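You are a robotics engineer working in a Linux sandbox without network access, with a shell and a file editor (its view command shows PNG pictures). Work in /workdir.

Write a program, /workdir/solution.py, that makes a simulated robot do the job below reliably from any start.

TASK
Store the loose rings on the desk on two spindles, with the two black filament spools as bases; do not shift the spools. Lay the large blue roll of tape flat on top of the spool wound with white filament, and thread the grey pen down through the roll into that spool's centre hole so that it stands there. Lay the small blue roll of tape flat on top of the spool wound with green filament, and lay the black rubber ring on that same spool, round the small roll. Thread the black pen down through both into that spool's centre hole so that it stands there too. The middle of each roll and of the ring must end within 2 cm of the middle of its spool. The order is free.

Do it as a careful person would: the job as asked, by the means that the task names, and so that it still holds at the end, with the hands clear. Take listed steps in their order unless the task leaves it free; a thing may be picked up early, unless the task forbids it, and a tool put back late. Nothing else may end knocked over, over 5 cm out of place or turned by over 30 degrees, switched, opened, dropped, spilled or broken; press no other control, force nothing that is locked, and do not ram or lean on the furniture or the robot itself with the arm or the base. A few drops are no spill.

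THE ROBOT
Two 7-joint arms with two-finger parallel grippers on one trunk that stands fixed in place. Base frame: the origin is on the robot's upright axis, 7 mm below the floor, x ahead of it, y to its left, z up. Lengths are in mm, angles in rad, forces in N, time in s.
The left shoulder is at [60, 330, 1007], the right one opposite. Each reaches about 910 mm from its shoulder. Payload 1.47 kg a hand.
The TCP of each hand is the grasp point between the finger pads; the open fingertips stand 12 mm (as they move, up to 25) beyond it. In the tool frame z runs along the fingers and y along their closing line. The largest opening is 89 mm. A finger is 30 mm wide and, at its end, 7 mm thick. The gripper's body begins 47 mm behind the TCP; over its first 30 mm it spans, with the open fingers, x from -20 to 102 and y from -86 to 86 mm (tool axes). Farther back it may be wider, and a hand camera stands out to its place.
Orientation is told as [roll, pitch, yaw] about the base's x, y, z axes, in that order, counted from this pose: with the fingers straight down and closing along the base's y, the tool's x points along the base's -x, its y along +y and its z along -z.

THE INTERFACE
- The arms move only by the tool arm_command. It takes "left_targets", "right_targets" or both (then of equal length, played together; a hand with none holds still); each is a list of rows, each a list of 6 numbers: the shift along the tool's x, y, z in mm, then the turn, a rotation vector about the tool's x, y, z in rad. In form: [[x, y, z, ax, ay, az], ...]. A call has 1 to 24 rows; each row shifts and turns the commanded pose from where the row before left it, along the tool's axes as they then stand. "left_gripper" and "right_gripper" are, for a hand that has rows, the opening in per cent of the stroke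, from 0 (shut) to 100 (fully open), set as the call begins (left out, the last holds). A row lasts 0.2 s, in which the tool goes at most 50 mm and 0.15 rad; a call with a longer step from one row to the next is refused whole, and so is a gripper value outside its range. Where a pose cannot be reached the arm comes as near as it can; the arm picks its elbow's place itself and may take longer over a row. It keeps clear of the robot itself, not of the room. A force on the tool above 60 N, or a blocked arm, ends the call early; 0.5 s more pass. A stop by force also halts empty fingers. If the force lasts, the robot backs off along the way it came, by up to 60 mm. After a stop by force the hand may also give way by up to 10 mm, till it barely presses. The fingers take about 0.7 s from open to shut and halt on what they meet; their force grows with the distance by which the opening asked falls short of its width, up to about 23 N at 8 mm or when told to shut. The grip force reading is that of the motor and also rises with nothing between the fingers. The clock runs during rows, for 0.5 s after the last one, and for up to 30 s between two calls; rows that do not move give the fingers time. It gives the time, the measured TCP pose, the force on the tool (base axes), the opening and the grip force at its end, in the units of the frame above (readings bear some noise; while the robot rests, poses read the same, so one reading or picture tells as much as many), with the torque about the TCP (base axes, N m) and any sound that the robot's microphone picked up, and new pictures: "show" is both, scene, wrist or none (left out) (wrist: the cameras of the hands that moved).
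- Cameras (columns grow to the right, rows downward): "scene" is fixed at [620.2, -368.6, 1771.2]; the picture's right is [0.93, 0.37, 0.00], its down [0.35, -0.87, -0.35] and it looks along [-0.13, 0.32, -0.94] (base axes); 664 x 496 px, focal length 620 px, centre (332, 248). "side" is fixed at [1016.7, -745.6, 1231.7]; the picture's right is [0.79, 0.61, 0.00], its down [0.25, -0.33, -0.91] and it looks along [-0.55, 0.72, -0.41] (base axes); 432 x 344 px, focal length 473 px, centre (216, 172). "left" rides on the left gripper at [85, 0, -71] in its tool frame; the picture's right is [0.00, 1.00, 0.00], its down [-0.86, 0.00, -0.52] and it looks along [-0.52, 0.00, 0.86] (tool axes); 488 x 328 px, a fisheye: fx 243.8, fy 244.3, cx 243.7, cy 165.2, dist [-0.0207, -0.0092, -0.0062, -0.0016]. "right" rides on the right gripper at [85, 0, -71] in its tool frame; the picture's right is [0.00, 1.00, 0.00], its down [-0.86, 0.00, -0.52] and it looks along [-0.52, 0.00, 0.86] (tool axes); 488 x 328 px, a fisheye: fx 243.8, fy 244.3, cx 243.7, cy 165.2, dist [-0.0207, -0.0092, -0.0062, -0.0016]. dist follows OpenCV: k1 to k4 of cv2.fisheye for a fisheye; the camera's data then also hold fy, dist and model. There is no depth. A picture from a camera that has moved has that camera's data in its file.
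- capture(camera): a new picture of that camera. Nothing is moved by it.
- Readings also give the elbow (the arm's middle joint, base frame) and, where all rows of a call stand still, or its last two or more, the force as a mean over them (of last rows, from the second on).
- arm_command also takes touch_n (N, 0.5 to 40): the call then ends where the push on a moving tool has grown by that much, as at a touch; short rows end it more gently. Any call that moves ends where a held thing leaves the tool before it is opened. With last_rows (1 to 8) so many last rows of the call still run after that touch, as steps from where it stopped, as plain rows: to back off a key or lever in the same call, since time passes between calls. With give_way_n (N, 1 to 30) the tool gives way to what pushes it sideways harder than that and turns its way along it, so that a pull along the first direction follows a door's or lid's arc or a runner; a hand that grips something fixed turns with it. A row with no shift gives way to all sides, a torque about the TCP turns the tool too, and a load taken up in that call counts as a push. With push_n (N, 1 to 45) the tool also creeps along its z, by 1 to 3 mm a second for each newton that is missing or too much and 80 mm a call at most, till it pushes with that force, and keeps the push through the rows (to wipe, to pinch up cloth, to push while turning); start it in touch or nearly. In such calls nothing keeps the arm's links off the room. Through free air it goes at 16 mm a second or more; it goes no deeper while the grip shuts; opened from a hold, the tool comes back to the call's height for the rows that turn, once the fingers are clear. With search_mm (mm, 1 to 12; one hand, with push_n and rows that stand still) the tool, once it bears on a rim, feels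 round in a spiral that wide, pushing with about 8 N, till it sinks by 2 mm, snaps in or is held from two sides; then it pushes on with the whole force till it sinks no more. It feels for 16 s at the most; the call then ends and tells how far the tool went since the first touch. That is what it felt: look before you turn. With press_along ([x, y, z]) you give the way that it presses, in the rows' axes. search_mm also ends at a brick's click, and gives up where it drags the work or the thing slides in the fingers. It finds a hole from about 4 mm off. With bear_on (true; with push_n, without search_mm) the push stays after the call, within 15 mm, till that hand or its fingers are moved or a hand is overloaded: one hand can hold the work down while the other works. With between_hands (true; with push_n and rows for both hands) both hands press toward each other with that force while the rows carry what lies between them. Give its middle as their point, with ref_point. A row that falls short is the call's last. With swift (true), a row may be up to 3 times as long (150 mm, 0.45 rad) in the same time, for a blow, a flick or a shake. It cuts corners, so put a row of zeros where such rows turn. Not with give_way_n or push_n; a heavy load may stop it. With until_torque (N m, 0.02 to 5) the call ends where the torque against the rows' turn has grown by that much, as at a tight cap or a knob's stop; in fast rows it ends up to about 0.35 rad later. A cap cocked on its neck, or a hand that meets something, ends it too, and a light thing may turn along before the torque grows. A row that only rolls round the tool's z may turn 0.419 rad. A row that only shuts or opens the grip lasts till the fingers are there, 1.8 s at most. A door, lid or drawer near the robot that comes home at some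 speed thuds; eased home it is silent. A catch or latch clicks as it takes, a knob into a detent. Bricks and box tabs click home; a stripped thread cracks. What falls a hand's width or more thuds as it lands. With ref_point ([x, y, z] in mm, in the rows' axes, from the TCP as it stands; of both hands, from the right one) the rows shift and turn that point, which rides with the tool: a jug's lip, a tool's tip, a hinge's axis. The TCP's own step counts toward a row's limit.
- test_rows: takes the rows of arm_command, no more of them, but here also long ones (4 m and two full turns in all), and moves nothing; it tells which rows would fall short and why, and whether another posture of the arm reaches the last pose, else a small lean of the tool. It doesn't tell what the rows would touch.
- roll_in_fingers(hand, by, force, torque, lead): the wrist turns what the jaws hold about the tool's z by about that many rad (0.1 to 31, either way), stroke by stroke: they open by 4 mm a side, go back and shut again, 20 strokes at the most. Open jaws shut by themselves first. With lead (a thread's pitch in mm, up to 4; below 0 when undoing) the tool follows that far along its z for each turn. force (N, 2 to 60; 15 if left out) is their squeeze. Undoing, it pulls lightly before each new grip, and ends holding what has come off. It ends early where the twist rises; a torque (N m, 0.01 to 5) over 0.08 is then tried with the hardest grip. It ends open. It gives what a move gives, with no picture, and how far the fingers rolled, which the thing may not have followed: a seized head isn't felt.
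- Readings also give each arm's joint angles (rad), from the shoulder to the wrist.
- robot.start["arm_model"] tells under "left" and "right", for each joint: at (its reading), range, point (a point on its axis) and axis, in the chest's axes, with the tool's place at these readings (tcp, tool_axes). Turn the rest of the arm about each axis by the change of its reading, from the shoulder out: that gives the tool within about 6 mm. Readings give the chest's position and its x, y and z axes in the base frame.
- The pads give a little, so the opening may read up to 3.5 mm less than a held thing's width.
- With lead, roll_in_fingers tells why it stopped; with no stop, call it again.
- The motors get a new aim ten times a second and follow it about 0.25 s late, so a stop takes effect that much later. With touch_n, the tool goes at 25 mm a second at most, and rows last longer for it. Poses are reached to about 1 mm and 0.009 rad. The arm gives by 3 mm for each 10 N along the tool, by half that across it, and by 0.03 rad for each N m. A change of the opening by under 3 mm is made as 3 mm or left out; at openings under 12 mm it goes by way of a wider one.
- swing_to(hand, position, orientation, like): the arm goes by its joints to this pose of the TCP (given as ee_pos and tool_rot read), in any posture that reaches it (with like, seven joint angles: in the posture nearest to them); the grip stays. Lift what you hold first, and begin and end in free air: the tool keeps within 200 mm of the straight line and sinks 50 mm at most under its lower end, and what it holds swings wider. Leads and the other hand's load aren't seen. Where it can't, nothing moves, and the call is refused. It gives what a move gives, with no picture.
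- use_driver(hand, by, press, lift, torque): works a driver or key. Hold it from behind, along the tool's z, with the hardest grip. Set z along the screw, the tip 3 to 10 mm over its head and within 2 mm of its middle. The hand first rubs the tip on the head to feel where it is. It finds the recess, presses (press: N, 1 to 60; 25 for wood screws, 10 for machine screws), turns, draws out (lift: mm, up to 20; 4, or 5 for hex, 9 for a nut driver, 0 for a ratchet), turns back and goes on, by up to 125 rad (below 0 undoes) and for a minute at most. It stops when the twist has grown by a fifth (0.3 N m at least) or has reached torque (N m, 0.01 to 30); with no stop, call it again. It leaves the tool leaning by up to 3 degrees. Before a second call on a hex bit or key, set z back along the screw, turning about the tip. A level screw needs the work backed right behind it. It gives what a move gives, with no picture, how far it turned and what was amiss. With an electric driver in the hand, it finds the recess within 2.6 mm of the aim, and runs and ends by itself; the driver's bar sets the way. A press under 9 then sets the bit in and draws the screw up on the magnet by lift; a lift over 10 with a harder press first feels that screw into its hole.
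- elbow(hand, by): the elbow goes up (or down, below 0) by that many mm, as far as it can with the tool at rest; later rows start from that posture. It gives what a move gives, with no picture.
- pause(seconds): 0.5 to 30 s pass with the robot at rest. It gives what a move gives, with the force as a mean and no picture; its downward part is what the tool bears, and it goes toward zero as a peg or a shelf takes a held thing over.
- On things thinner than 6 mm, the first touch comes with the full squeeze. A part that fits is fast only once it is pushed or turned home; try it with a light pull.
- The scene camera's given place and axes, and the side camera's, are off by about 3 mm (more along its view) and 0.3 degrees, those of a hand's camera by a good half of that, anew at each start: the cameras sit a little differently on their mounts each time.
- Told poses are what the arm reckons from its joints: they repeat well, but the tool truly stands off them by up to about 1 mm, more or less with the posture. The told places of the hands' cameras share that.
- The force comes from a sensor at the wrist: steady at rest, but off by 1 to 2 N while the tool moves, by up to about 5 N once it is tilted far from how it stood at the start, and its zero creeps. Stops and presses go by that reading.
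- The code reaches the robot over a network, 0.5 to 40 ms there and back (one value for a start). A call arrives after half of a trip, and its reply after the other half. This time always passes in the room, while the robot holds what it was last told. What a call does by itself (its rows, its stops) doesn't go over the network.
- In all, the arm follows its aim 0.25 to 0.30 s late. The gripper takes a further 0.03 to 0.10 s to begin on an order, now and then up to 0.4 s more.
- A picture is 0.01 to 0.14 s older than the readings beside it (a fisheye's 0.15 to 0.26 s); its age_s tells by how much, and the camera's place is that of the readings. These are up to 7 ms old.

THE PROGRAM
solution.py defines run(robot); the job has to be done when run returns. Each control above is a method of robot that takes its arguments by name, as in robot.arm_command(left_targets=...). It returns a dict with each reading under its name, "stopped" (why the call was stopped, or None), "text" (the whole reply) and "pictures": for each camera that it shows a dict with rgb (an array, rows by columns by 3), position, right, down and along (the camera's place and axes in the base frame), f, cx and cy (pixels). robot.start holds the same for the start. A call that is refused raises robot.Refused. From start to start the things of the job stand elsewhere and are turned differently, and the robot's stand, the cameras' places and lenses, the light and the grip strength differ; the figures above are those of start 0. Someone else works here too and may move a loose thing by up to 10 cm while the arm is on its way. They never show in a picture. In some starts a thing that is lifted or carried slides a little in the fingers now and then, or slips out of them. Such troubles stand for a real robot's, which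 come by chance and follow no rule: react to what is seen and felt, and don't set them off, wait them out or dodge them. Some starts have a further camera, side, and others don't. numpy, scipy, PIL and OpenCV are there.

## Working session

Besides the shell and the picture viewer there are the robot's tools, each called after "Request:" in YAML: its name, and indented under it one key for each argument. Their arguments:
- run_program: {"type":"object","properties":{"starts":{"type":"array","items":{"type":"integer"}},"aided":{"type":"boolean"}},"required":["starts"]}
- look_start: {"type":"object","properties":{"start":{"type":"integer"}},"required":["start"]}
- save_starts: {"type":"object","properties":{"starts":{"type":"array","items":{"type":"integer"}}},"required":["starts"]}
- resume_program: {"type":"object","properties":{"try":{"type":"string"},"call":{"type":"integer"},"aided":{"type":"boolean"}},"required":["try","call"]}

Start 0 reads:
t: 0.0
left_ee_pos: [446.0, 124.7, 1052.9]
left_tool_rot: [0.0, 0.0, 0.0]
left_ft_force: [0.0, 0.0, 0.0]
left_torque: [0.0, 0.0, 0.0]
left_width: 88.8
left_finger_force: 0.2
left_joint angles: [0.717, -0.148, -0.211, 1.951, -0.031, 1.335, -2.627]
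left_elbow: [73.1, 333.0, 1304.0]
right_ee_pos: [485.8, -409.1, 1011.3]
right_tool_rot: [0.002, 0.002, 0.0]
right_ft_force: [0.0, 0.0, 0.0]
right_torque: [0.0, 0.0, 0.0]
right_width: 88.8
right_finger_force: 0.0
right_joint angles: [1.555, -1.047, -1.155, 1.99, -0.922, 1.686, -2.587]
right_elbow: [104.1, -574.0, 1172.1]
chest position: [0.1, 0.0, 1006.9]
chest axes: [[1.0, -0.0001, 0.0], [0.0001, 1.0, 0.0], [0.0, 0.0, 1.0]]
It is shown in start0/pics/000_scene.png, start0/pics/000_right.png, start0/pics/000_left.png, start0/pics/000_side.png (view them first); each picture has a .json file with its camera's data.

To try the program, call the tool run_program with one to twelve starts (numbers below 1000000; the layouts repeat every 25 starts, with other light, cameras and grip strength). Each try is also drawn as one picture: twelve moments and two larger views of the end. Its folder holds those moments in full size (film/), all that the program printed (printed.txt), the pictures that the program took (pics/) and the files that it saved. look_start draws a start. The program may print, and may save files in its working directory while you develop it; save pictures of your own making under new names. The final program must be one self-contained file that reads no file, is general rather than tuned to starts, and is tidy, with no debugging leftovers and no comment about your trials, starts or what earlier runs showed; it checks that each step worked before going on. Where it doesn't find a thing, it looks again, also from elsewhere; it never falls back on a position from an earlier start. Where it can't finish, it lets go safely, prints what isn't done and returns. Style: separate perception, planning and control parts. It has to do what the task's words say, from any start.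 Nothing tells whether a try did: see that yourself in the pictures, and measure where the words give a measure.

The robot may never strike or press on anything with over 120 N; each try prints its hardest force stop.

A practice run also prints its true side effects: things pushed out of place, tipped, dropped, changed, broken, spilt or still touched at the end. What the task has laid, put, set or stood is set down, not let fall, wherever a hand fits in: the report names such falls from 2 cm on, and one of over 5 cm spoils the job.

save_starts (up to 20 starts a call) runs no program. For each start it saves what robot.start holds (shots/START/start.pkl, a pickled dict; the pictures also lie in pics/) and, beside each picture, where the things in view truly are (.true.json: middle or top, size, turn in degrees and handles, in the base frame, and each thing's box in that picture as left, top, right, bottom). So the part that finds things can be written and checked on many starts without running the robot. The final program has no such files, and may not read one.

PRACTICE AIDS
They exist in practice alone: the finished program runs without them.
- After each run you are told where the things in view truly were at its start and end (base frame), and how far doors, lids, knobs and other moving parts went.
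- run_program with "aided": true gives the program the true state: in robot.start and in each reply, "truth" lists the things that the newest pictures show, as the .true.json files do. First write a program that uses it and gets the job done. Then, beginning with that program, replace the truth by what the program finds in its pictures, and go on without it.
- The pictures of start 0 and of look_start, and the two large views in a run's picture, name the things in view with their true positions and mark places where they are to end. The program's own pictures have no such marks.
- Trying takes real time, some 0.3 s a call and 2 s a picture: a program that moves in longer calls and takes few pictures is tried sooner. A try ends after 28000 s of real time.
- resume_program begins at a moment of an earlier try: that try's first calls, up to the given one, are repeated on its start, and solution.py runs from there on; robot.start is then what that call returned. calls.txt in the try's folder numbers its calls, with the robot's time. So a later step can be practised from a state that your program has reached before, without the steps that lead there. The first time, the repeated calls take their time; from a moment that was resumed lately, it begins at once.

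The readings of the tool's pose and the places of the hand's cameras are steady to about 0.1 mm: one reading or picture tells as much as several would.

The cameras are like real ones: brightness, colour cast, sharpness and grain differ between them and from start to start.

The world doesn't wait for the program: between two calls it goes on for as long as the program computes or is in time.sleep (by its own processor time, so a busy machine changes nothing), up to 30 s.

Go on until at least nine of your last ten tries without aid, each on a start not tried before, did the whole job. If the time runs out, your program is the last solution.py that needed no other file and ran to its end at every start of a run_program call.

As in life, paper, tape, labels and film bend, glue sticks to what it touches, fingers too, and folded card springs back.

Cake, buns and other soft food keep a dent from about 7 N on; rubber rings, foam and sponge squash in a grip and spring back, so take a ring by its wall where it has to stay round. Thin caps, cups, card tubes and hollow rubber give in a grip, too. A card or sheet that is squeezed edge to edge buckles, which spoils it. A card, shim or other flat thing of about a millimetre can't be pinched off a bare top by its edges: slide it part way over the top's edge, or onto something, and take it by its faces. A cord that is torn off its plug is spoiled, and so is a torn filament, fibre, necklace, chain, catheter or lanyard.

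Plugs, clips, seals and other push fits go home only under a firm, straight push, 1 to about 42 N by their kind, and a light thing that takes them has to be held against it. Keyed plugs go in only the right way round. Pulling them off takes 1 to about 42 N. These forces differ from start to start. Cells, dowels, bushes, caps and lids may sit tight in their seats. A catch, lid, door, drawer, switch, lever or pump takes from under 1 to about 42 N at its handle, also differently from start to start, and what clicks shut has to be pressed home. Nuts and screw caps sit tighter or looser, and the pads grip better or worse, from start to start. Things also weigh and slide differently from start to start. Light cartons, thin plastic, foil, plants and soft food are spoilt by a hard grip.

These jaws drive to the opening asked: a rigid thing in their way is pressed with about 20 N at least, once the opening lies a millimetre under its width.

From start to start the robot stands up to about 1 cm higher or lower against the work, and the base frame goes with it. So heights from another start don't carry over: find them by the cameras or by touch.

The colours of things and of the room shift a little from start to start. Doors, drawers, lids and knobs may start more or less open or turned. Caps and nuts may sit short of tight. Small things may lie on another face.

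```bash
cd /workdir; ls -laR . | head -60; cat start0/pics/*.json; nproc; free -g; python3 -c "import cv2, scipy, numpy; print(cv2.__version__, scipy.__version__, numpy.__version__)"
```

```text
.:
total 16
drwxr-xr-x  4 agent agent 4096 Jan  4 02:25 .
drwxr-xr-x 22 root  root  4096 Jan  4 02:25 ..
drwxr-xr-x  2 agent agent 4096 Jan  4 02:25 pics
drwxr-xr-x  3 agent agent 4096 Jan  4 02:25 start0

./pics:
total 8
drwxr-xr-x 2 agent agent 4096 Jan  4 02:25 .
drwxr-xr-x 4 agent agent 4096 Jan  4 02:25 ..

./start0:
total 12
drwxr-xr-x 3 agent agent 4096 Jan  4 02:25 .
drwxr-xr-x 4 agent agent 4096 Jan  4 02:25 ..
drwxr-xr-x 2 agent agent 4096 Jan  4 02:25 pics

./start0/pics:
total 1100
drwxr-xr-x 2 agent agent   4096 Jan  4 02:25 .
drwxr-xr-x 3 agent agent   4096 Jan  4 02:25 ..
-rw-r--r-- 1 agent agent    272 Jan  1  1970 000_left.json
-rw-r--r-- 1 agent agent 253783 Jan  1  1970 000_left.png
-rw-r--r-- 1 agent agent    274 Jan  1  1970 000_right.json
-rw-r--r-- 1 agent agent 236125 Jan  1  1970 000_right.png
-rw-r--r-- 1 agent agent    195 Jan  1  1970 000_scene.json
-rw-r--r-- 1 agent agent 392203 Jan  1  1970 000_scene.png
-rw-r--r-- 1 agent agent    197 Jan  1  1970 000_side.json
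-rw-r--r-- 1 agent agent 215770 Jan  1  1970 000_side.png
{"position": [361.8, 125.9, 1123.5], "right": [0.0011, 1.0, 0.0011], "down": [0.8547, -0.0015, 0.5191], "along": [0.5191, 0.0004, -0.8547], "f": 243.8, "cx": 243.7, "cy": 165.2, "fy": 244.3, "dist": [-0.0207, -0.0092, -0.0062, -0.0016], "model": "fisheye", "age_s": 0.242}{"position": [399.6, -409.8, 1081.0], "right": [-0.0001, 1.0, 0.0028], "down": [0.8555, -0.0014, 0.5177], "along": [0.5177, 0.0025, -0.8555], "f": 243.8, "cx": 243.7, "cy": 165.2, "fy": 244.3, "dist": [-0.0207, -0.0092, -0.0062, -0.0016], "model": "fisheye", "age_s": 0.176}{"position": [620.2, -368.6, 1771.2], "right": [0.9287, 0.3708, 0.0], "down": [0.348, -0.8715, -0.3455], "along": [-0.1281, 0.3209, -0.9384], "f": 620.3, "cx": 332.0, "cy": 248.0, "age_s": 0.015}{"position": [1016.7, -745.6, 1231.7], "right": [0.7936, 0.6084, 0.0], "down": [0.2513, -0.3278, -0.9107], "along": [-0.5541, 0.7227, -0.4131], "f": 472.6, "cx": 216.0, "cy": 172.0, "age_s": 0.017}2
               total        used        free      shared  buff/cache   available
Mem:               3           0           3           0           0           3
Swap:              0           0           0
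4.12.0 1.16.1 2.3.5
```

View /workdir/start0/pics/000_scene.png

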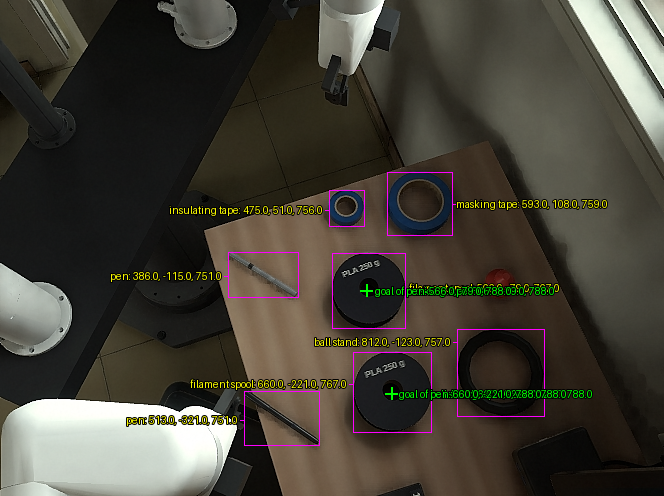

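View /workdir/start0/pics/000_right.png

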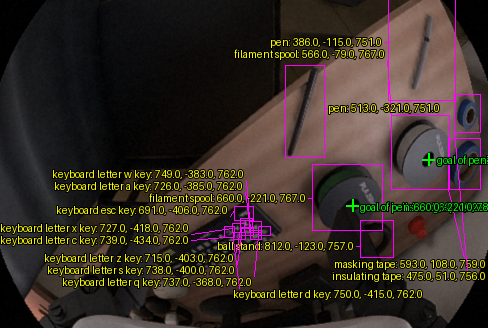

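View /workdir/start0/pics/000_left.png

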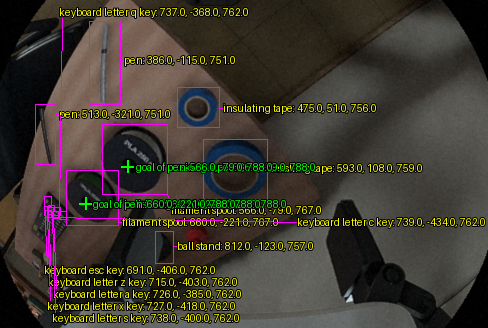

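View /workdir/start0/pics/000_side.png

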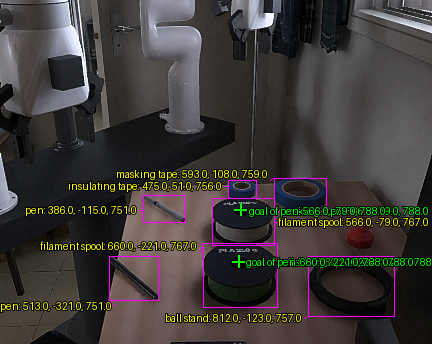

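Request:
save_starts:
  starts: [0,1,2,3,4,5,6,7,8,9,10,11,12,13,14]

```text
shots/0: start.pkl, pics/000_scene.true.json, pics/000_right.true.json, pics/000_left.true.json, pics/000_side.true.json
shots/1: start.pkl, pics/000_scene.true.json, pics/000_right.true.json, pics/000_left.true.json, pics/000_side.true.json
shots/2: start.pkl, pics/000_scene.true.json, pics/000_right.true.json, pics/000_left.true.json, pics/000_side.true.json
shots/3: start.pkl, pics/000_scene.true.json, pics/000_right.true.json, pics/000_left.true.json, pics/000_side.true.json
shots/4: start.pkl, pics/000_scene.true.json, pics/000_right.true.json, pics/000_left.true.json, pics/000_side.true.json
shots/5: start.pkl, pics/000_scene.true.json, pics/000_right.true.json, pics/000_left.true.json, pics/000_side.true.json
shots/6: start.pkl, pics/000_scene.true.json, pics/000_right.true.json, pics/000_left.true.json, pics/000_side.true.json
shots/7: start.pkl, pics/000_scene.true.json, pics/000_right.true.json, pics/000_left.true.json, pics/000_side.true.json
shots/8: start.pkl, pics/000_scene.true.json, pics/000_right.true.json, pics/000_left.true.json, pics/000_side.true.json
shots/9: start.pkl, pics/000_scene.true.json, pics/000_right.true.json, pics/000_left.true.json, pics/000_side.true.json
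shots/10: start.pkl, pics/000_scene.true.json, pics/000_right.true.json, pics/000_left.true.json, pics/000_side.true.json
shots/11: start.pkl, pics/000_scene.true.json, pics/000_right.true.json, pics/000_left.true.json, pics/000_side.true.json
shots/12: start.pkl, pics/000_scene.true.json, pics/000_right.true.json, pics/000_left.true.json, pics/000_side.true.json
shots/13: start.pkl, pics/000_scene.true.json, pics/000_right.true.json, pics/000_left.true.json, pics/000_side.true.json
shots/14: start.pkl, pics/000_scene.true.json, pics/000_right.true.json, pics/000_left.true.json, pics/000_side.true.json
```

```bash
cd /workdir; ls shots/0 shots/0/pics; python3 -c "
import json,pickle
for t in json.load(open('shots/0/pics/000_scene.true.json')): print(t)
" ; cat shots/0/pics/000_scene.true.json | head -c 3000; echo; python3 -c "
import pickle
s=pickle.load(open('shots/0/start.pkl','rb'))
for k,v in s.items():
    if k=='pictures':
        for c,p in v.items(): print(c,{a:(b.shape if hasattr(b,'shape') and a=='rgb' else b) for a,b in p.items()})
    else: print(k,repr(v))
"
```

```text
shots/0:
pics
start.pkl

shots/0/pics:
000_left.json
000_left.png
000_left.true.json
000_right.json
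000_right.png
000_right.true.json
000_scene.json
000_scene.png
000_scene.true.json
000_side.json
000_side.png
000_side.true.json
time_s
things
{"time_s": 0.0, "things": [{"name": "masking tape", "centre": [593.0, 108.0, 759.0], "size": [112.0, 112.0, 25.0], "yaw": -46.0, "tilt": 0, "foot_top_z": [747.0, 772.0], "box": [387, 172, 452, 235]}, {"name": "filament spool", "centre": [566.0, -79.0, 767.0], "size": [120.0, 120.0, 40.0], "yaw": 43.0, "tilt": 0, "foot_top_z": [747.0, 787.0], "box": [332, 253, 405, 328]}, {"name": "pen", "centre": [386.0, -115.0, 751.0], "size": [140.0, 10.0, 9.0], "yaw": -10.0, "tilt": 0, "foot_top_z": [747.0, 756.0], "box": [228, 252, 298, 297]}, {"name": "insulating tape", "centre": [475.0, 51.0, 756.0], "size": [62.0, 62.0, 19.0], "yaw": 142.0, "tilt": 0, "foot_top_z": [747.0, 766.0], "box": [329, 190, 364, 226]}, {"name": "filament spool", "centre": [660.0, -221.0, 767.0], "size": [120.0, 120.0, 40.0], "yaw": 41.0, "tilt": 0, "foot_top_z": [747.0, 787.0], "box": [353, 352, 431, 432]}, {"name": "ball stand", "centre": [812.0, -123.0, 757.0], "size": [147.0, 147.0, 28.0], "yaw": -49.0, "tilt": 0, "foot_top_z": [743.0, 771.0], "box": [457, 329, 544, 416]}, {"name": "pen", "centre": [513.0, -321.0, 751.0], "size": [140.0, 10.0, 9.0], "yaw": 169.0, "tilt": 0, "foot_top_z": [747.0, 756.0], "box": [244, 391, 319, 445]}, {"name": "keyboard esc key", "centre": [691.0, -406.0, 762.0], "handles": [[691.0, -406.0, 764.0]], "moves": "slides", "axis": [0.0, 0.0, -1.0], "now": -0.0, "shut_open": [0.0, 3.0]}, {"name": "keyboard letter z key", "centre": [715.0, -403.0, 762.0], "handles": [[715.0, -403.0, 764.0]], "moves": "slides", "axis": [0.0, 0.0, -1.0], "now": -0.0, "shut_open": [0.0, 3.0]}, {"name": "keyboard letter a key", "centre": [726.0, -385.0, 762.0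], "handles": [[726.0, -385.0, 764.0]], "moves": "slides", "axis": [0.0, 0.0, -1.0], "now": -0.0, "shut_open": [0.0, 3.0]}, {"name": "keyboard letter x key", "centre": [727.0, -418.0, 762.0], "handles": [[727.0, -418.0, 764.0]], "moves": "slides", "axis": [0.0, 0.0, -1.0], "now": -0.0, "shut_open": [0.0, 3.0]}, {"name": "keyboard letter s key", "centre": [738.0, -400.0, 762.0], "handles": [[738.0, -400.0, 764.0]], "moves": "slides", "axis": [0.0, 0.0, -1.0], "now": -0.0, "shut_open": [0.0, 3.0]}, {"name": "keyboard letter q key", "centre": [737.0, -368.0, 762.0], "handles": [[737.0, -368.0, 764.0]], "moves": "slides", "axis": [0.0, 0.0, -1.0], "now": -0.0, "shut_open": [0.0, 3.0]}, {"name": "keyboard letter c key", "centre": [739.0, -434.0, 762.0], "handles": [[739.0, -434.0, 764.0]], "moves": "slides", "axis": [0.0, 0.0, -1.0], "now": -0.0, "shut_open": [0.0, 3.0]}, {"name": "keyboard letter d key", "centre": [750.0, -415.0, 762.0], "handles": [[750.0, -415.0, 764.0]], "moves": "slides", "axis": [0.0, 0.0, -1.0], "now": -0.0, "shut_open": [0.0, 3.0]}, {"name": "keyboard letter w key", "centre": [749.0, -383.0, 762.0], "handles": [[749.0, -383.0, 764.0]], "moves": "slides", "axis": [0.0, 0.0, -1.0], "now": -0.0, "shut_open": [0.0, 3.0]}]}
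stopped None
text 't: 0.0\nleft_ee_pos: [446.0, 124.7, 1052.9]\nleft_tool_rot: [0.0, 0.0, 0.0]\nleft_ft_force: [0.0, 0.0, 0.0]\nleft_torque: [0.0, 0.0, 0.0]\nleft_width: 88.8\nleft_finger_force: 0.2\nleft_joint angles: [0.717, -0.148, -0.211, 1.951, -0.031, 1.335, -2.627]\nleft_elbow: [73.1, 333.0, 1304.0]\nright_ee_pos: [485.8, -409.1, 1011.3]\nright_tool_rot: [0.002, 0.002, 0.0]\nright_ft_force: [0.0, 0.0, 0.0]\nright_torque: [0.0, 0.0, 0.0]\nright_width: 88.8\nright_finger_force: 0.0\nright_joint angles: [1.555, -1.047, -1.155, 1.99, -0.922, 1.686, -2.587]\nright_elbow: [104.1, -574.0, 1172.1]\nchest position: [0.1, 0.0, 1006.9]\nchest axes: [[1.0, -0.0001, 0.0], [0.0001, 1.0, 0.0], [0.0, 0.0, 1.0]]'
t 0.0
left_ee_pos [446.0, 124.7, 1052.9]
left_tool_rot [0.0, 0.0, 0.0]
left_ft_force [0.0, 0.0, 0.0]
left_torque [0.0, 0.0, 0.0]
left_width 88.8
left_finger_force 0.2
left_joint angles [0.717, -0.148, -0.211, 1.951, -0.031, 1.335, -2.627]
left_elbow [73.1, 333.0, 1304.0]
right_ee_pos [485.8, -409.1, 1011.3]
right_tool_rot [0.002, 0.002, 0.0]
right_ft_force [0.0, 0.0, 0.0]
right_torque [0.0, 0.0, 0.0]
right_width 88.8
right_finger_force 0.0
right_joint angles [1.555, -1.047, -1.155, 1.99, -0.922, 1.686, -2.587]
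right_elbow [104.1, -574.0, 1172.1]
chest position [0.1, 0.0, 1006.9]
chest axes [[1.0, -0.0001, 0.0], [0.0001, 1.0, 0.0], [0.0, 0.0, 1.0]]
scene {'position': array([ 620.2, -368.6, 1771.2]), 'right': array([0.9287, 0.3708, 0.    ]), 'down': array([ 0.348 , -0.8715, -0.3455]), 'along': array([-0.1281,  0.3209, -0.9384]), 'f': 620.3, 'cx': 332.0, 'cy': 248.0, 'age_s': 0.015, 'rgb': (496, 664, 3)}
right {'position': array([ 399.6, -409.8, 1081. ]), 'right': array([-1.0e-04,  1.0e+00,  2.8e-03]), 'down': array([ 0.8555, -0.0014,  0.5177]), 'along': array([ 0.5177,  0.0025, -0.8555]), 'f': 243.8, 'cx': 243.7, 'cy': 165.2, 'fy': 244.3, 'dist': array([-0.0207, -0.0092, -0.0062, -0.0016]), 'model': 'fisheye', 'age_s': 0.176, 'rgb': (328, 488, 3)}
left {'position': array([ 361.8,  125.9, 1123.5]), 'right': array([0.0011, 1.    , 0.0011]), 'down': array([ 0.8547, -0.0015,  0.5191]), 'along': array([ 5.191e-01,  4.000e-04, -8.547e-01]), 'f': 243.8, 'cx': 243.7, 'cy': 165.2, 'fy': 244.3, 'dist': array([-0.0207, -0.0092, -0.0062, -0.0016]), 'model': 'fisheye', 'age_s': 0.242, 'rgb': (328, 488, 3)}
side {'position': array([1016.7, -745.6, 1231.7]), 'right': array([0.7936, 0.6084, 0.    ]), 'down': array([ 0.2513, -0.3278, -0.9107]), 'along': array([-0.5541,  0.7227, -0.4131]), 'f': 472.6, 'cx': 216.0, 'cy': 172.0, 'age_s': 0.017, 'rgb': (344, 432, 3)}
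arm_model {'left': {'at': [0.71733, -0.14783, -0.21118, 1.95128, -0.03194, 1.3343, -2.62637], 'range': [[-3.05433, 3.05433], [-2.02458, 2.05949], [-3.05433, 3.05433], [-0.05236, 3.15905], [-3.05433, 3.05433], [-1.65806, 3.10669], [-3.05433, 3.05433]], 'point': [[60.0, 330.0, 0.0], [60.0, 330.0, 0.0], [27.5, 358.4, 289.8], [73.0, 333.3, 297.4], [379.7, 162.2, 292.6], [379.7, 162.2, 292.6], [445.8, 124.8, 195.7]], 'axis': [[0.0, 0.0, -1.0], [0.6573, 0.7536, 0.0], [0.1109, -0.0968, -0.9891], [0.4865, 0.8731, -0.0309], [-0.8458, 0.4795, 0.2337], [0.4932, 0.8699, 0.0003], [-0.0006, 0.0001, 1.0]], 'slides': [False, False, False, False, False, False, False], 'tcp': [445.9, 124.7, 45.9], 'tool_axes': [[-1.0, 0.0006, -0.0006], [0.0006, 1.0, -0.0001], [0.0006, -0.0001, -1.0]]}, 'right': {'at': [1.55596, -1.04685, -1.15523, 1.98968, -0.92118, 1.68686, -2.58605], 'range': [[-3.05433, 3.05433], [-2.02458, 2.05949], [-3.05433, 3.05433], [-0.05236, 3.15905], [-3.05433, 3.05433], [-1.65806, 3.10669], [-3.05433, 3.05433]], 'point': [[60.0, -330.0, 0.0], [60.0, -330.0, 0.0], [56.2, -583.7, 146.6], [104.4, -573.8, 164.9], [421.4, -449.6, 251.0], [421.4, -449.6, 251.0], [485.9, -409.4, 154.0]], 'axis': [[0.0, 0.0, 1.0], [-0.9999, 0.0149, 0.0], [-0.0129, -0.8658, 0.5002], [-0.3968, 0.4636, 0.7922], [0.8437, 0.5241, 0.1159], [-0.5279, 0.8493, 0.002], [-0.001, 0.0018, -1.0]], 'slides': [False, False, False, False, False, False, False], 'tcp': [485.7, -409.1, 4.2], 'tool_axes': [[-1.0, -0.0006, 0.001], [-0.0006, 1.0, 0.0018], [-0.001, 0.0018, -1.0]]}}
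```

```bash
cd /workdir; cat > /tmp/a.py <<'E'
import json,pickle,numpy as np,cv2
for s in range(15):
    S=pickle.load(open(f'shots/{s}/start.pkl','rb'))
    print('---',s,[k for k in S if isinstance(S[k],dict) and 'rgb' in S[k]],S['left_ee_pos'],S['right_ee_pos'],S['scene']['position'],S['scene']['f'],S['scene']['rgb'].shape,S['left']['rgb'].shape,S['left']['f'],S['chest position'])
    seen={}
    for c in ['scene','left','right','side']:
        try: T=json.load(open(f'shots/{s}/pics/000_{c}.true.json'))['things']
        except: continue
        for t in T:
            if 'key' in t['name'] and 'keyboard ' in t['name']: continue
            k=(t['name'],tuple(t['centre']))
            seen.setdefault(k,(t,[]))[1].append(c)
    for k,(t,c) in sorted(seen.items()): print('  ',t['name'],t['centre'],t.get('size'),t.get('yaw'),t.get('tilt'),t.get('foot_top_z'),c)
E
python3 /tmp/a.py
cat > /tmp/m.py <<'E'
import pickle,numpy as np,cv2
for name,rng in (('a',range(0,6)),('b',range(6,12))):
  ims=[]
  for s in rng:
    S=pickle.load(open(f'shots/{s}/start.pkl','rb'))
    ims.append(cv2.resize(S['scene']['rgb'],(664,496)))
  cv2.imwrite(f'/tmp/m{name}.png',np.vstack([np.hstack(ims[:3]),np.hstack(ims[3:])])[:,:,::-1])
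E
python3 /tmp/m.py
```

```text
Traceback (most recent call last):
  File "/tmp/a.py", line 4, in <module>
    print('---',s,[k for k in S if isinstance(S[k],dict) and 'rgb' in S[k]],S['left_ee_pos'],S['right_ee_pos'],S['scene']['position'],S['scene']['f'],S['scene']['rgb'].shape,S['left']['rgb'].shape,S['left']['f'],S['chest position'])
                                                                                                               ~^^^^^^^^^
KeyError: 'scene'
Traceback (most recent call last):
  File "/tmp/m.py", line 6, in <module>
    ims.append(cv2.resize(S['scene']['rgb'],(664,496)))
                          ~^^^^^^^^^
KeyError: 'scene'
```

View /tmp/ma.png

```text
The path /tmp/ma.png does not exist. Please provide a valid path.
```

View /tmp/mb.png

```text
The path /tmp/mb.png does not exist. Please provide a valid path.
```

```bash
cd /workdir; sed -i "s/S\['scene'\]/S['pictures']['scene']/g; s/S\['left'\]/S['pictures']['left']/g; s/\[k for k in S if isinstance(S\[k\],dict) and 'rgb' in S\[k\]\]/list(S['pictures'])/" /tmp/a.py /tmp/m.py; python3 /tmp/a.py; python3 /tmp/m.py
```

```text
--- 0 ['scene', 'right', 'left', 'side'] [446.0, 124.7, 1052.9] [485.8, -409.1, 1011.3] [ 620.2 -368.6 1771.2] 620.3 (496, 664, 3) (328, 488, 3) 243.8 [0.1, 0.0, 1006.9]
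   ball stand [812.0, -123.0, 757.0] [147.0, 147.0, 28.0] -49.0 0 [743.0, 771.0] ['scene', 'left', 'right', 'side']
   filament spool [566.0, -79.0, 767.0] [120.0, 120.0, 40.0] 43.0 0 [747.0, 787.0] ['scene', 'left', 'right', 'side']
   filament spool [660.0, -221.0, 767.0] [120.0, 120.0, 40.0] 41.0 0 [747.0, 787.0] ['scene', 'left', 'right', 'side']
   insulating tape [475.0, 51.0, 756.0] [62.0, 62.0, 19.0] 142.0 0 [747.0, 766.0] ['scene', 'left', 'right', 'side']
   masking tape [593.0, 108.0, 759.0] [112.0, 112.0, 25.0] -46.0 0 [747.0, 772.0] ['scene', 'left', 'right', 'side']
   pen [386.0, -115.0, 751.0] [140.0, 10.0, 9.0] -10.0 0 [747.0, 756.0] ['scene', 'left', 'right', 'side']
   pen [513.0, -321.0, 751.0] [140.0, 10.0, 9.0] 169.0 0 [747.0, 756.0] ['scene', 'left', 'right', 'side']
--- 1 ['scene', 'right', 'left', 'side'] [65.8, 623.8, 1104.4] [461.9, 26.4, 1044.4] [ 660.9  472.1 1808. ] 452.9 (496, 664, 3) (328, 488, 3) 243.8 [0.1, 0.2, 1007.0]
   ball stand [646.0, 604.0, 754.0] [147.0, 147.0, 28.0] 1.0 0 [740.0, 767.0] ['scene', 'left', 'right', 'side']
   filament spool [489.0, 411.0, 764.0] [120.0, 120.0, 40.0] -168.0 0 [744.0, 784.0] ['scene', 'left', 'right', 'side']
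   filament spool [649.0, 394.0, 764.0] [120.0, 120.0, 40.0] 1.0 0 [744.0, 784.0] ['scene', 'left', 'right', 'side']
   flannel shirt [-147.0, 752.0, 1443.0] [256.0, 56.0, 910.0] 0.0 0 [988.0, 1898.0] ['scene', 'left', 'right', 'side']
   insulating tape [306.0, 540.0, 753.0] [62.0, 62.0, 19.0] -99.0 0 [744.0, 763.0] ['scene', 'left', 'right', 'side']
   masking tape [299.0, 668.0, 756.0] [112.0, 112.0, 25.0] 85.0 0 [744.0, 769.0] ['scene', 'left', 'right', 'side']
   pen [352.0, 308.0, 748.0] [140.0, 10.0, 9.0] 118.0 0 [744.0, 753.0] ['scene', 'left', 'right', 'side']
   pen [566.0, 291.0, 748.0] [140.0, 10.0, 9.0] -171.0 0 [744.0, 753.0] ['scene', 'left', 'right', 'side']
--- 2 ['scene', 'right', 'left', 'side'] [452.5, 94.5, 1034.6] [415.5, -335.2, 1068.3] [ 803.9 -119.4 1777.3] 458.6 (496, 664, 3) (328, 488, 3) 243.8 [-0.2, -0.1, 1007.0]
   ball stand [832.0, -142.0, 755.0] [147.0, 147.0, 28.0] -152.0 0 [741.0, 769.0] ['scene', 'left', 'right', 'side']
   filament spool [621.0, -76.0, 765.0] [120.0, 120.0, 40.0] 48.0 0 [745.0, 785.0] ['scene', 'left', 'right', 'side']
   filament spool [668.0, -276.0, 765.0] [120.0, 120.0, 40.0] 104.0 0 [745.0, 785.0] ['scene', 'left', 'right', 'side']
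   insulating tape [574.0, 43.0, 755.0] [62.0, 62.0, 19.0] -134.0 0 [745.0, 764.0] ['scene', 'left', 'right', 'side']
   masking tape [653.0, 148.0, 758.0] [112.0, 112.0, 25.0] -94.0 0 [745.0, 770.0] ['scene', 'left', 'right', 'side']
   pen [443.0, -73.0, 750.0] [140.0, 10.0, 9.0] 54.0 0 [745.0, 754.0] ['scene', 'left', 'right', 'side']
   pen [536.0, -409.0, 750.0] [140.0, 10.0, 9.0] -87.0 0 [745.0, 754.0] ['scene', 'left', 'right', 'side']
   rubber stress toy [766.0, -25.0, 771.0] [51.0, 51.0, 52.0] -52.0 0 [745.0, 797.0] ['scene', 'left', 'right', 'side']
--- 3 ['scene', 'right', 'left', 'side'] [411.5, 211.1, 1059.3] [413.4, -208.0, 1081.6] [ 412.9  142.2 1778.6] 577.2 (496, 664, 3) (328, 488, 3) 243.8 [-0.0, -0.0, 1007.1]
   ball stand [806.0, 18.0, 747.0] [147.0, 147.0, 28.0] -41.0 0 [733.0, 761.0] ['scene', 'left', 'right', 'side']
   filament spool [586.0, 24.0, 757.0] [120.0, 120.0, 40.0] -41.0 0 [737.0, 777.0] ['scene', 'left', 'right', 'side']
   filament spool [588.0, -201.0, 757.0] [120.0, 120.0, 40.0] 45.0 0 [737.0, 777.0] ['scene', 'left', 'right', 'side']
   insulating tape [499.0, 177.0, 747.0] [62.0, 62.0, 19.0] 15.0 0 [737.0, 756.0] ['scene', 'left', 'right', 'side']
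   masking tape [614.0, 327.0, 750.0] [112.0, 112.0, 25.0] 141.0 0 [737.0, 762.0] ['scene', 'left', 'right', 'side']
   pen [368.0, 56.0, 742.0] [140.0, 10.0, 9.0] 42.0 0 [737.0, 746.0] ['scene', 'left', 'right', 'side']
   pen [375.0, -11.0, 742.0] [140.0, 10.0, 9.0] -122.0 0 [737.0, 746.0] ['scene', 'left', 'right', 'side']
--- 4 ['scene', 'right', 'left', 'side'] [282.3, 522.1, 994.9] [363.8, -145.3, 1080.9] [ 633.4 -226.4 1801.5] 473.0 (496, 664, 3) (328, 488, 3) 243.8 [-0.1, -0.1, 1006.9]
   ball stand [822.0, 38.0, 748.0] [147.0, 147.0, 28.0] -43.0 0 [734.0, 762.0] ['scene', 'left', 'right', 'side']
   filament spool [595.0, -17.0, 758.0] [120.0, 120.0, 40.0] -128.0 0 [738.0, 778.0] ['scene', 'left', 'right', 'side']
   filament spool [674.0, -135.0, 758.0] [120.0, 120.0, 40.0] 140.0 0 [738.0, 778.0] ['scene', 'left', 'right', 'side']
   flannel shirt [296.0, 634.0, 1437.0] [256.0, 56.0, 910.0] -39.0 0 [982.0, 1893.0] ['scene', 'left', 'right', 'side']
   insulating tape [564.0, 125.0, 747.0] [62.0, 62.0, 19.0] 47.0 0 [738.0, 757.0] ['scene', 'left', 'right', 'side']
   masking tape [626.0, 230.0, 750.0] [112.0, 112.0, 25.0] -39.0 0 [738.0, 763.0] ['scene', 'left', 'right', 'side']
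   pen [466.0, 13.0, 742.0] [140.0, 10.0, 9.0] 72.0 0 [738.0, 747.0] ['scene', 'left', 'right', 'side']
   pen [583.0, -192.0, 742.0] [140.0, 10.0, 9.0] -27.0 0 [738.0, 747.0] ['scene', 'left', 'right', 'side']
--- 5 ['scene', 'right', 'left', 'side'] [312.4, 480.2, 1155.7] [481.0, -351.3, 1001.6] [ 180.4   51.9 1891.3] 589.4 (496, 664, 3) (328, 488, 3) 243.8 [0.1, 0.0, 1007.0]
   ball stand [786.0, -87.0, 751.0] [147.0, 147.0, 28.0] 42.0 0 [737.0, 765.0] ['scene', 'left', 'right', 'side']
   filament spool [581.0, -334.0, 761.0] [120.0, 120.0, 40.0] -27.0 0 [741.0, 781.0] ['scene', 'left', 'right', 'side']
   filament spool [586.0, -67.0, 761.0] [120.0, 120.0, 40.0] -46.0 0 [741.0, 781.0] ['scene', 'left', 'right', 'side']
   flannel shirt [368.0, 587.0, 1440.0] [256.0, 56.0, 910.0] -46.0 0 [985.0, 1895.0] ['scene', 'left', 'right', 'side']
   insulating tape [459.0, 64.0, 750.0] [62.0, 62.0, 19.0] 142.0 0 [741.0, 760.0] ['scene', 'left', 'right', 'side']
   masking tape [588.0, 158.0, 753.0] [112.0, 112.0, 25.0] -114.0 0 [741.0, 766.0] ['scene', 'left', 'right', 'side']
   pen [383.0, -64.0, 745.0] [140.0, 10.0, 9.0] 170.0 0 [741.0, 750.0] ['scene', 'left', 'right', 'side']
   pen [514.0, -161.0, 745.0] [140.0, 10.0, 9.0] 107.0 0 [741.0, 750.0] ['scene', 'left', 'right', 'side']
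--- 6 ['scene', 'right', 'left', 'side'] [420.5, 192.1, 1037.4] [446.5, -121.5, 1055.9] [ 821.6  149.3 1781.5] 452.4 (496, 664, 3) (328, 488, 3) 243.8 [-0.1, -0.1, 1007.0]
   ball stand [816.0, 61.0, 743.0] [147.0, 147.0, 28.0] -39.0 0 [729.0, 757.0] ['scene', 'left', 'right', 'side']
   filament spool [616.0, 72.0, 753.0] [120.0, 120.0, 40.0] 54.0 0 [733.0, 773.0] ['scene', 'left', 'right', 'side']
   filament spool [668.0, -126.0, 753.0] [120.0, 120.0, 40.0] -102.0 0 [733.0, 773.0] ['scene', 'left', 'right', 'side']
   insulating tape [498.0, 147.0, 743.0] [62.0, 62.0, 19.0] 21.0 0 [733.0, 752.0] ['scene', 'left', 'right', 'side']
   masking tape [664.0, 289.0, 746.0] [112.0, 112.0, 25.0] -168.0 0 [733.0, 758.0] ['scene', 'left', 'right', 'side']
   pen [327.0, 4.0, 738.0] [140.0, 10.0, 9.0] -70.0 0 [733.0, 742.0] ['scene', 'left', 'right', 'side']
   pen [471.0, -22.0, 738.0] [140.0, 10.0, 9.0] 32.0 0 [733.0, 742.0] ['scene', 'left', 'right', 'side']
   rubber stress toy [750.0, 193.0, 759.0] [51.0, 51.0, 52.0] -39.0 0 [733.0, 785.0] ['scene', 'left', 'right', 'side']
--- 7 ['scene', 'right', 'left', 'side'] [299.4, 500.5, 998.3] [461.1, -286.0, 1006.3] [ 738.9 -146.2 1806.2] 447.7 (496, 664, 3) (328, 488, 3) 243.8 [-0.2, -0.1, 1006.9]
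   ball stand [806.0, -70.0, 754.0] [147.0, 147.0, 28.0] -49.0 0 [740.0, 768.0] ['scene', 'left', 'right', 'side']
   filament spool [567.0, -61.0, 764.0] [120.0, 120.0, 40.0] 55.0 0 [744.0, 784.0] ['scene', 'left', 'right', 'side']
   filament spool [620.0, -245.0, 764.0] [120.0, 120.0, 40.0] -76.0 0 [744.0, 784.0] ['scene', 'left', 'right', 'side']
   insulating tape [527.0, 158.0, 753.0] [62.0, 62.0, 19.0] 155.0 0 [744.0, 763.0] ['scene', 'left', 'right', 'side']
   masking tape [691.0, 175.0, 756.0] [112.0, 112.0, 25.0] -46.0 0 [744.0, 769.0] ['scene', 'left', 'right', 'side']
   pen [423.0, -212.0, 748.0] [140.0, 10.0, 9.0] 128.0 0 [744.0, 753.0] ['scene', 'left', 'right', 'side']
   pen [436.0, 30.0, 748.0] [140.0, 10.0, 9.0] -133.0 0 [744.0, 753.0] ['scene', 'left', 'right', 'side']
--- 8 ['scene', 'right', 'left', 'side'] [318.8, 469.2, 1182.0] [433.7, -401.7, 1081.4] [ 548.1  222.7 1955.8] 664.2 (496, 664, 3) (328, 488, 3) 243.8 [0.1, 0.1, 1007.1]
   ball stand [811.0, -152.0, 758.0] [147.0, 147.0, 28.0] 11.0 0 [744.0, 772.0] ['scene', 'left', 'right', 'side']
   checked shirt [245.0, 787.0, 1427.0] [185.0, 39.0, 930.0] -51.0 0 [962.0, 1892.0] ['scene', 'left', 'right', 'side']
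   filament spool [592.0, -338.0, 768.0] [120.0, 120.0, 40.0] 159.0 0 [748.0, 788.0] ['scene', 'left', 'right', 'side']
   filament spool [595.0, -47.0, 768.0] [120.0, 120.0, 40.0] 128.0 0 [748.0, 788.0] ['scene', 'left', 'right', 'side']
   flannel shirt [420.0, 556.0, 1447.0] [256.0, 56.0, 910.0] -51.0 0 [992.0, 1902.0] ['scene', 'left', 'right', 'side']
   insulating tape [422.0, -37.0, 757.0] [62.0, 62.0, 19.0] 30.0 0 [748.0, 767.0] ['scene', 'left', 'right', 'side']
   masking tape [686.0, 72.0, 760.0] [112.0, 112.0, 25.0] -129.0 0 [748.0, 773.0] ['scene', 'left', 'right', 'side']
   pen [307.0, -92.0, 752.0] [140.0, 10.0, 9.0] 66.0 0 [748.0, 757.0] ['scene', 'left', 'right', 'side']
   pen [412.0, -160.0, 752.0] [140.0, 10.0, 9.0] -160.0 0 [748.0, 757.0] ['scene', 'left', 'right', 'side']
--- 9 ['scene', 'right', 'left', 'side'] [365.6, 140.5, 1098.3] [412.4, -209.6, 1074.6] [ 713.6  -38.4 1786.3] 441.6 (496, 664, 3) (328, 488, 3) 243.8 [-0.1, -0.2, 1006.8]
   ball stand [821.0, -62.0, 751.0] [147.0, 147.0, 28.0] -43.0 0 [737.0, 765.0] ['scene', 'left', 'right', 'side']
   filament spool [602.0, -47.0, 761.0] [120.0, 120.0, 40.0] -43.0 0 [741.0, 781.0] ['scene', 'left', 'right', 'side']
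   filament spool [686.0, -182.0, 761.0] [120.0, 120.0, 40.0] -108.0 0 [741.0, 781.0] ['scene', 'left', 'right', 'side']
   insulating tape [504.0, 59.0, 751.0] [62.0, 62.0, 19.0] -109.0 0 [741.0, 760.0] ['scene', 'left', 'right', 'side']
   masking tape [613.0, 158.0, 754.0] [112.0, 112.0, 25.0] 165.0 0 [741.0, 766.0] ['scene', 'left', 'right', 'side']
   pen [375.0, -57.0, 746.0] [140.0, 10.0, 9.0] 32.0 0 [741.0, 750.0] ['scene', 'left', 'right', 'side']
   pen [460.0, -124.0, 746.0] [140.0, 10.0, 9.0] 84.0 0 [741.0, 750.0] ['scene', 'left', 'right', 'side']
--- 10 ['scene', 'right', 'left', 'side'] [400.6, 231.7, 1089.9] [354.8, -165.5, 1100.7] [ 825.1  -89.6 1729.8] 501.2 (496, 664, 3) (328, 488, 3) 243.8 [0.1, 0.2, 1007.0]
   ball stand [827.0, 30.0, 757.0] [147.0, 147.0, 28.0] -39.0 0 [743.0, 771.0] ['scene', 'left', 'right', 'side']
   filament spool [635.0, 73.0, 767.0] [120.0, 120.0, 40.0] -121.0 0 [747.0, 787.0] ['scene', 'left', 'right', 'side']
   filament spool [718.0, -102.0, 767.0] [120.0, 120.0, 40.0] -119.0 0 [747.0, 787.0] ['scene', 'left', 'right', 'side']
   insulating tape [529.0, 182.0, 756.0] [62.0, 62.0, 19.0] -166.0 0 [747.0, 766.0] ['scene', 'left', 'right', 'side']
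   masking tape [694.0, 261.0, 759.0] [112.0, 112.0, 25.0] 127.0 0 [747.0, 772.0] ['scene', 'left', 'right', 'side']
   pen [443.0, 37.0, 751.0] [140.0, 10.0, 9.0] -146.0 0 [747.0, 756.0] ['scene', 'left', 'right', 'side']
   pen [547.0, -104.0, 751.0] [140.0, 10.0, 9.0] 30.0 0 [747.0, 756.0] ['scene', 'left', 'right', 'side']
--- 11 ['scene', 'right', 'left', 'side'] [281.6, 523.1, 1071.5] [427.2, -177.5, 1039.4] [ 616.4  356.1 1841.7] 535.4 (496, 664, 3) (328, 488, 3) 243.8 [-0.0, -0.1, 1007.1]
   ball stand [839.0, -36.0, 744.0] [147.0, 147.0, 28.0] -41.0 0 [730.0, 757.0] ['scene', 'left', 'right', 'side']
   filament spool [602.0, 17.0, 754.0] [120.0, 120.0, 40.0] -147.0 0 [734.0, 774.0] ['scene', 'left', 'right', 'side']
   filament spool [674.0, -148.0, 754.0] [120.0, 120.0, 40.0] 152.0 0 [734.0, 774.0] ['scene', 'left', 'right', 'side']
   flannel shirt [335.0, 624.0, 1433.0] [256.0, 56.0, 910.0] -44.0 0 [978.0, 1888.0] ['scene', 'left', 'right', 'side']
   insulating tape [486.0, 167.0, 743.0] [62.0, 62.0, 19.0] -84.0 0 [734.0, 753.0] ['scene', 'left', 'right', 'side']
   masking tape [668.0, 236.0, 746.0] [112.0, 112.0, 25.0] 33.0 0 [734.0, 759.0] ['scene', 'left', 'right', 'side']
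   pen [402.0, 18.0, 738.0] [140.0, 10.0, 9.0] 90.0 0 [734.0, 743.0] ['scene', 'left', 'right', 'side']
   pen [461.0, -179.0, 738.0] [140.0, 10.0, 9.0] 106.0 0 [734.0, 743.0] ['scene', 'left', 'right', 'side']
--- 12 ['scene', 'right', 'left', 'side'] [418.4, 198.3, 1084.7] [428.4, -175.3, 1048.0] [ 502.6  109.  1799.3] 453.4 (496, 664, 3) (328, 488, 3) 243.8 [-0.2, 0.0, 1007.0]
   ball stand [813.0, -42.0, 747.0] [147.0, 147.0, 28.0] 34.0 0 [734.0, 761.0] ['scene', 'left', 'right', 'side']
   filament spool [654.0, 59.0, 757.0] [120.0, 120.0, 40.0] 34.0 0 [737.0, 777.0] ['scene', 'left', 'right', 'side']
   filament spool [665.0, -230.0, 757.0] [120.0, 120.0, 40.0] 138.0 0 [737.0, 777.0] ['scene', 'left', 'right', 'side']
   insulating tape [552.0, 199.0, 747.0] [62.0, 62.0, 19.0] 82.0 0 [737.0, 756.0] ['scene', 'left', 'right', 'side']
   masking tape [737.0, 252.0, 750.0] [112.0, 112.0, 25.0] 12.0 0 [737.0, 762.0] ['scene', 'left', 'right', 'side']
   pen [419.0, 39.0, 742.0] [140.0, 10.0, 9.0] -103.0 0 [737.0, 746.0] ['scene', 'left', 'right', 'side']
   pen [531.0, -86.0, 742.0] [140.0, 10.0, 9.0] 2.0 0 [737.0, 746.0] ['scene', 'left', 'right', 'side']
--- 13 ['scene', 'right', 'left', 'side'] [388.9, 47.8, 1088.6] [356.3, -338.9, 1104.9] [ 780.2  -77.8 1786.2] 487.9 (496, 664, 3) (328, 488, 3) 243.8 [-0.0, 0.1, 1007.2]
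   ball stand [792.0, -194.0, 753.0] [147.0, 147.0, 28.0] 52.0 0 [739.0, 767.0] ['scene', 'left', 'right', 'side']
   filament spool [513.0, -133.0, 763.0] [120.0, 120.0, 40.0] 137.0 0 [743.0, 783.0] ['scene', 'left', 'right', 'side']
   filament spool [644.0, -322.0, 763.0] [120.0, 120.0, 40.0] 87.0 0 [743.0, 783.0] ['scene', 'left', 'right', 'side']
   insulating tape [375.0, -76.0, 753.0] [62.0, 62.0, 19.0] -32.0 0 [743.0, 762.0] ['scene', 'left', 'right', 'side']
   masking tape [634.0, 30.0, 756.0] [112.0, 112.0, 25.0] -92.0 0 [743.0, 768.0] ['scene', 'left', 'right', 'side']
   pen [447.0, -243.0, 748.0] [140.0, 10.0, 9.0] -78.0 0 [743.0, 752.0] ['scene', 'left', 'right', 'side']
   pen [519.0, 77.0, 748.0] [140.0, 10.0, 9.0] -151.0 0 [743.0, 752.0] ['scene', 'left', 'right', 'side']
--- 14 ['scene', 'right', 'left', 'side'] [425.8, 182.0, 1081.7] [419.6, -195.4, 1055.1] [ 717.5  -22.4 1791.9] 444.1 (496, 664, 3) (328, 488, 3) 243.8 [0.0, -0.1, 1007.1]
   ball stand [809.0, 4.0, 749.0] [147.0, 147.0, 28.0] -146.0 0 [735.0, 763.0] ['scene', 'left', 'right', 'side']
   filament spool [488.0, 155.0, 759.0] [120.0, 120.0, 40.0] -25.0 0 [739.0, 779.0] ['scene', 'left', 'right', 'side']
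   filament spool [573.0, -111.0, 759.0] [120.0, 120.0, 40.0] -96.0 0 [739.0, 779.0] ['scene', 'left', 'right', 'side']
   insulating tape [368.0, 55.0, 748.0] [62.0, 62.0, 19.0] 65.0 0 [739.0, 758.0] ['scene', 'left', 'right', 'side']
   masking tape [678.0, 235.0, 751.0] [112.0, 112.0, 25.0] -24.0 0 [739.0, 764.0] ['scene', 'left', 'right', 'side']
   pen [379.0, -26.0, 743.0] [140.0, 10.0, 9.0] -135.0 0 [739.0, 748.0] ['scene', 'left', 'right', 'side']
   pen [469.0, -227.0, 743.0] [140.0, 10.0, 9.0] -58.0 0 [739.0, 748.0] ['scene', 'left', 'right', 'side']
   rubber stress toy [728.0, 121.0, 765.0] [51.0, 51.0, 52.0] -43.0 0 [739.0, 791.0] ['scene', 'left', 'right', 'side']
```

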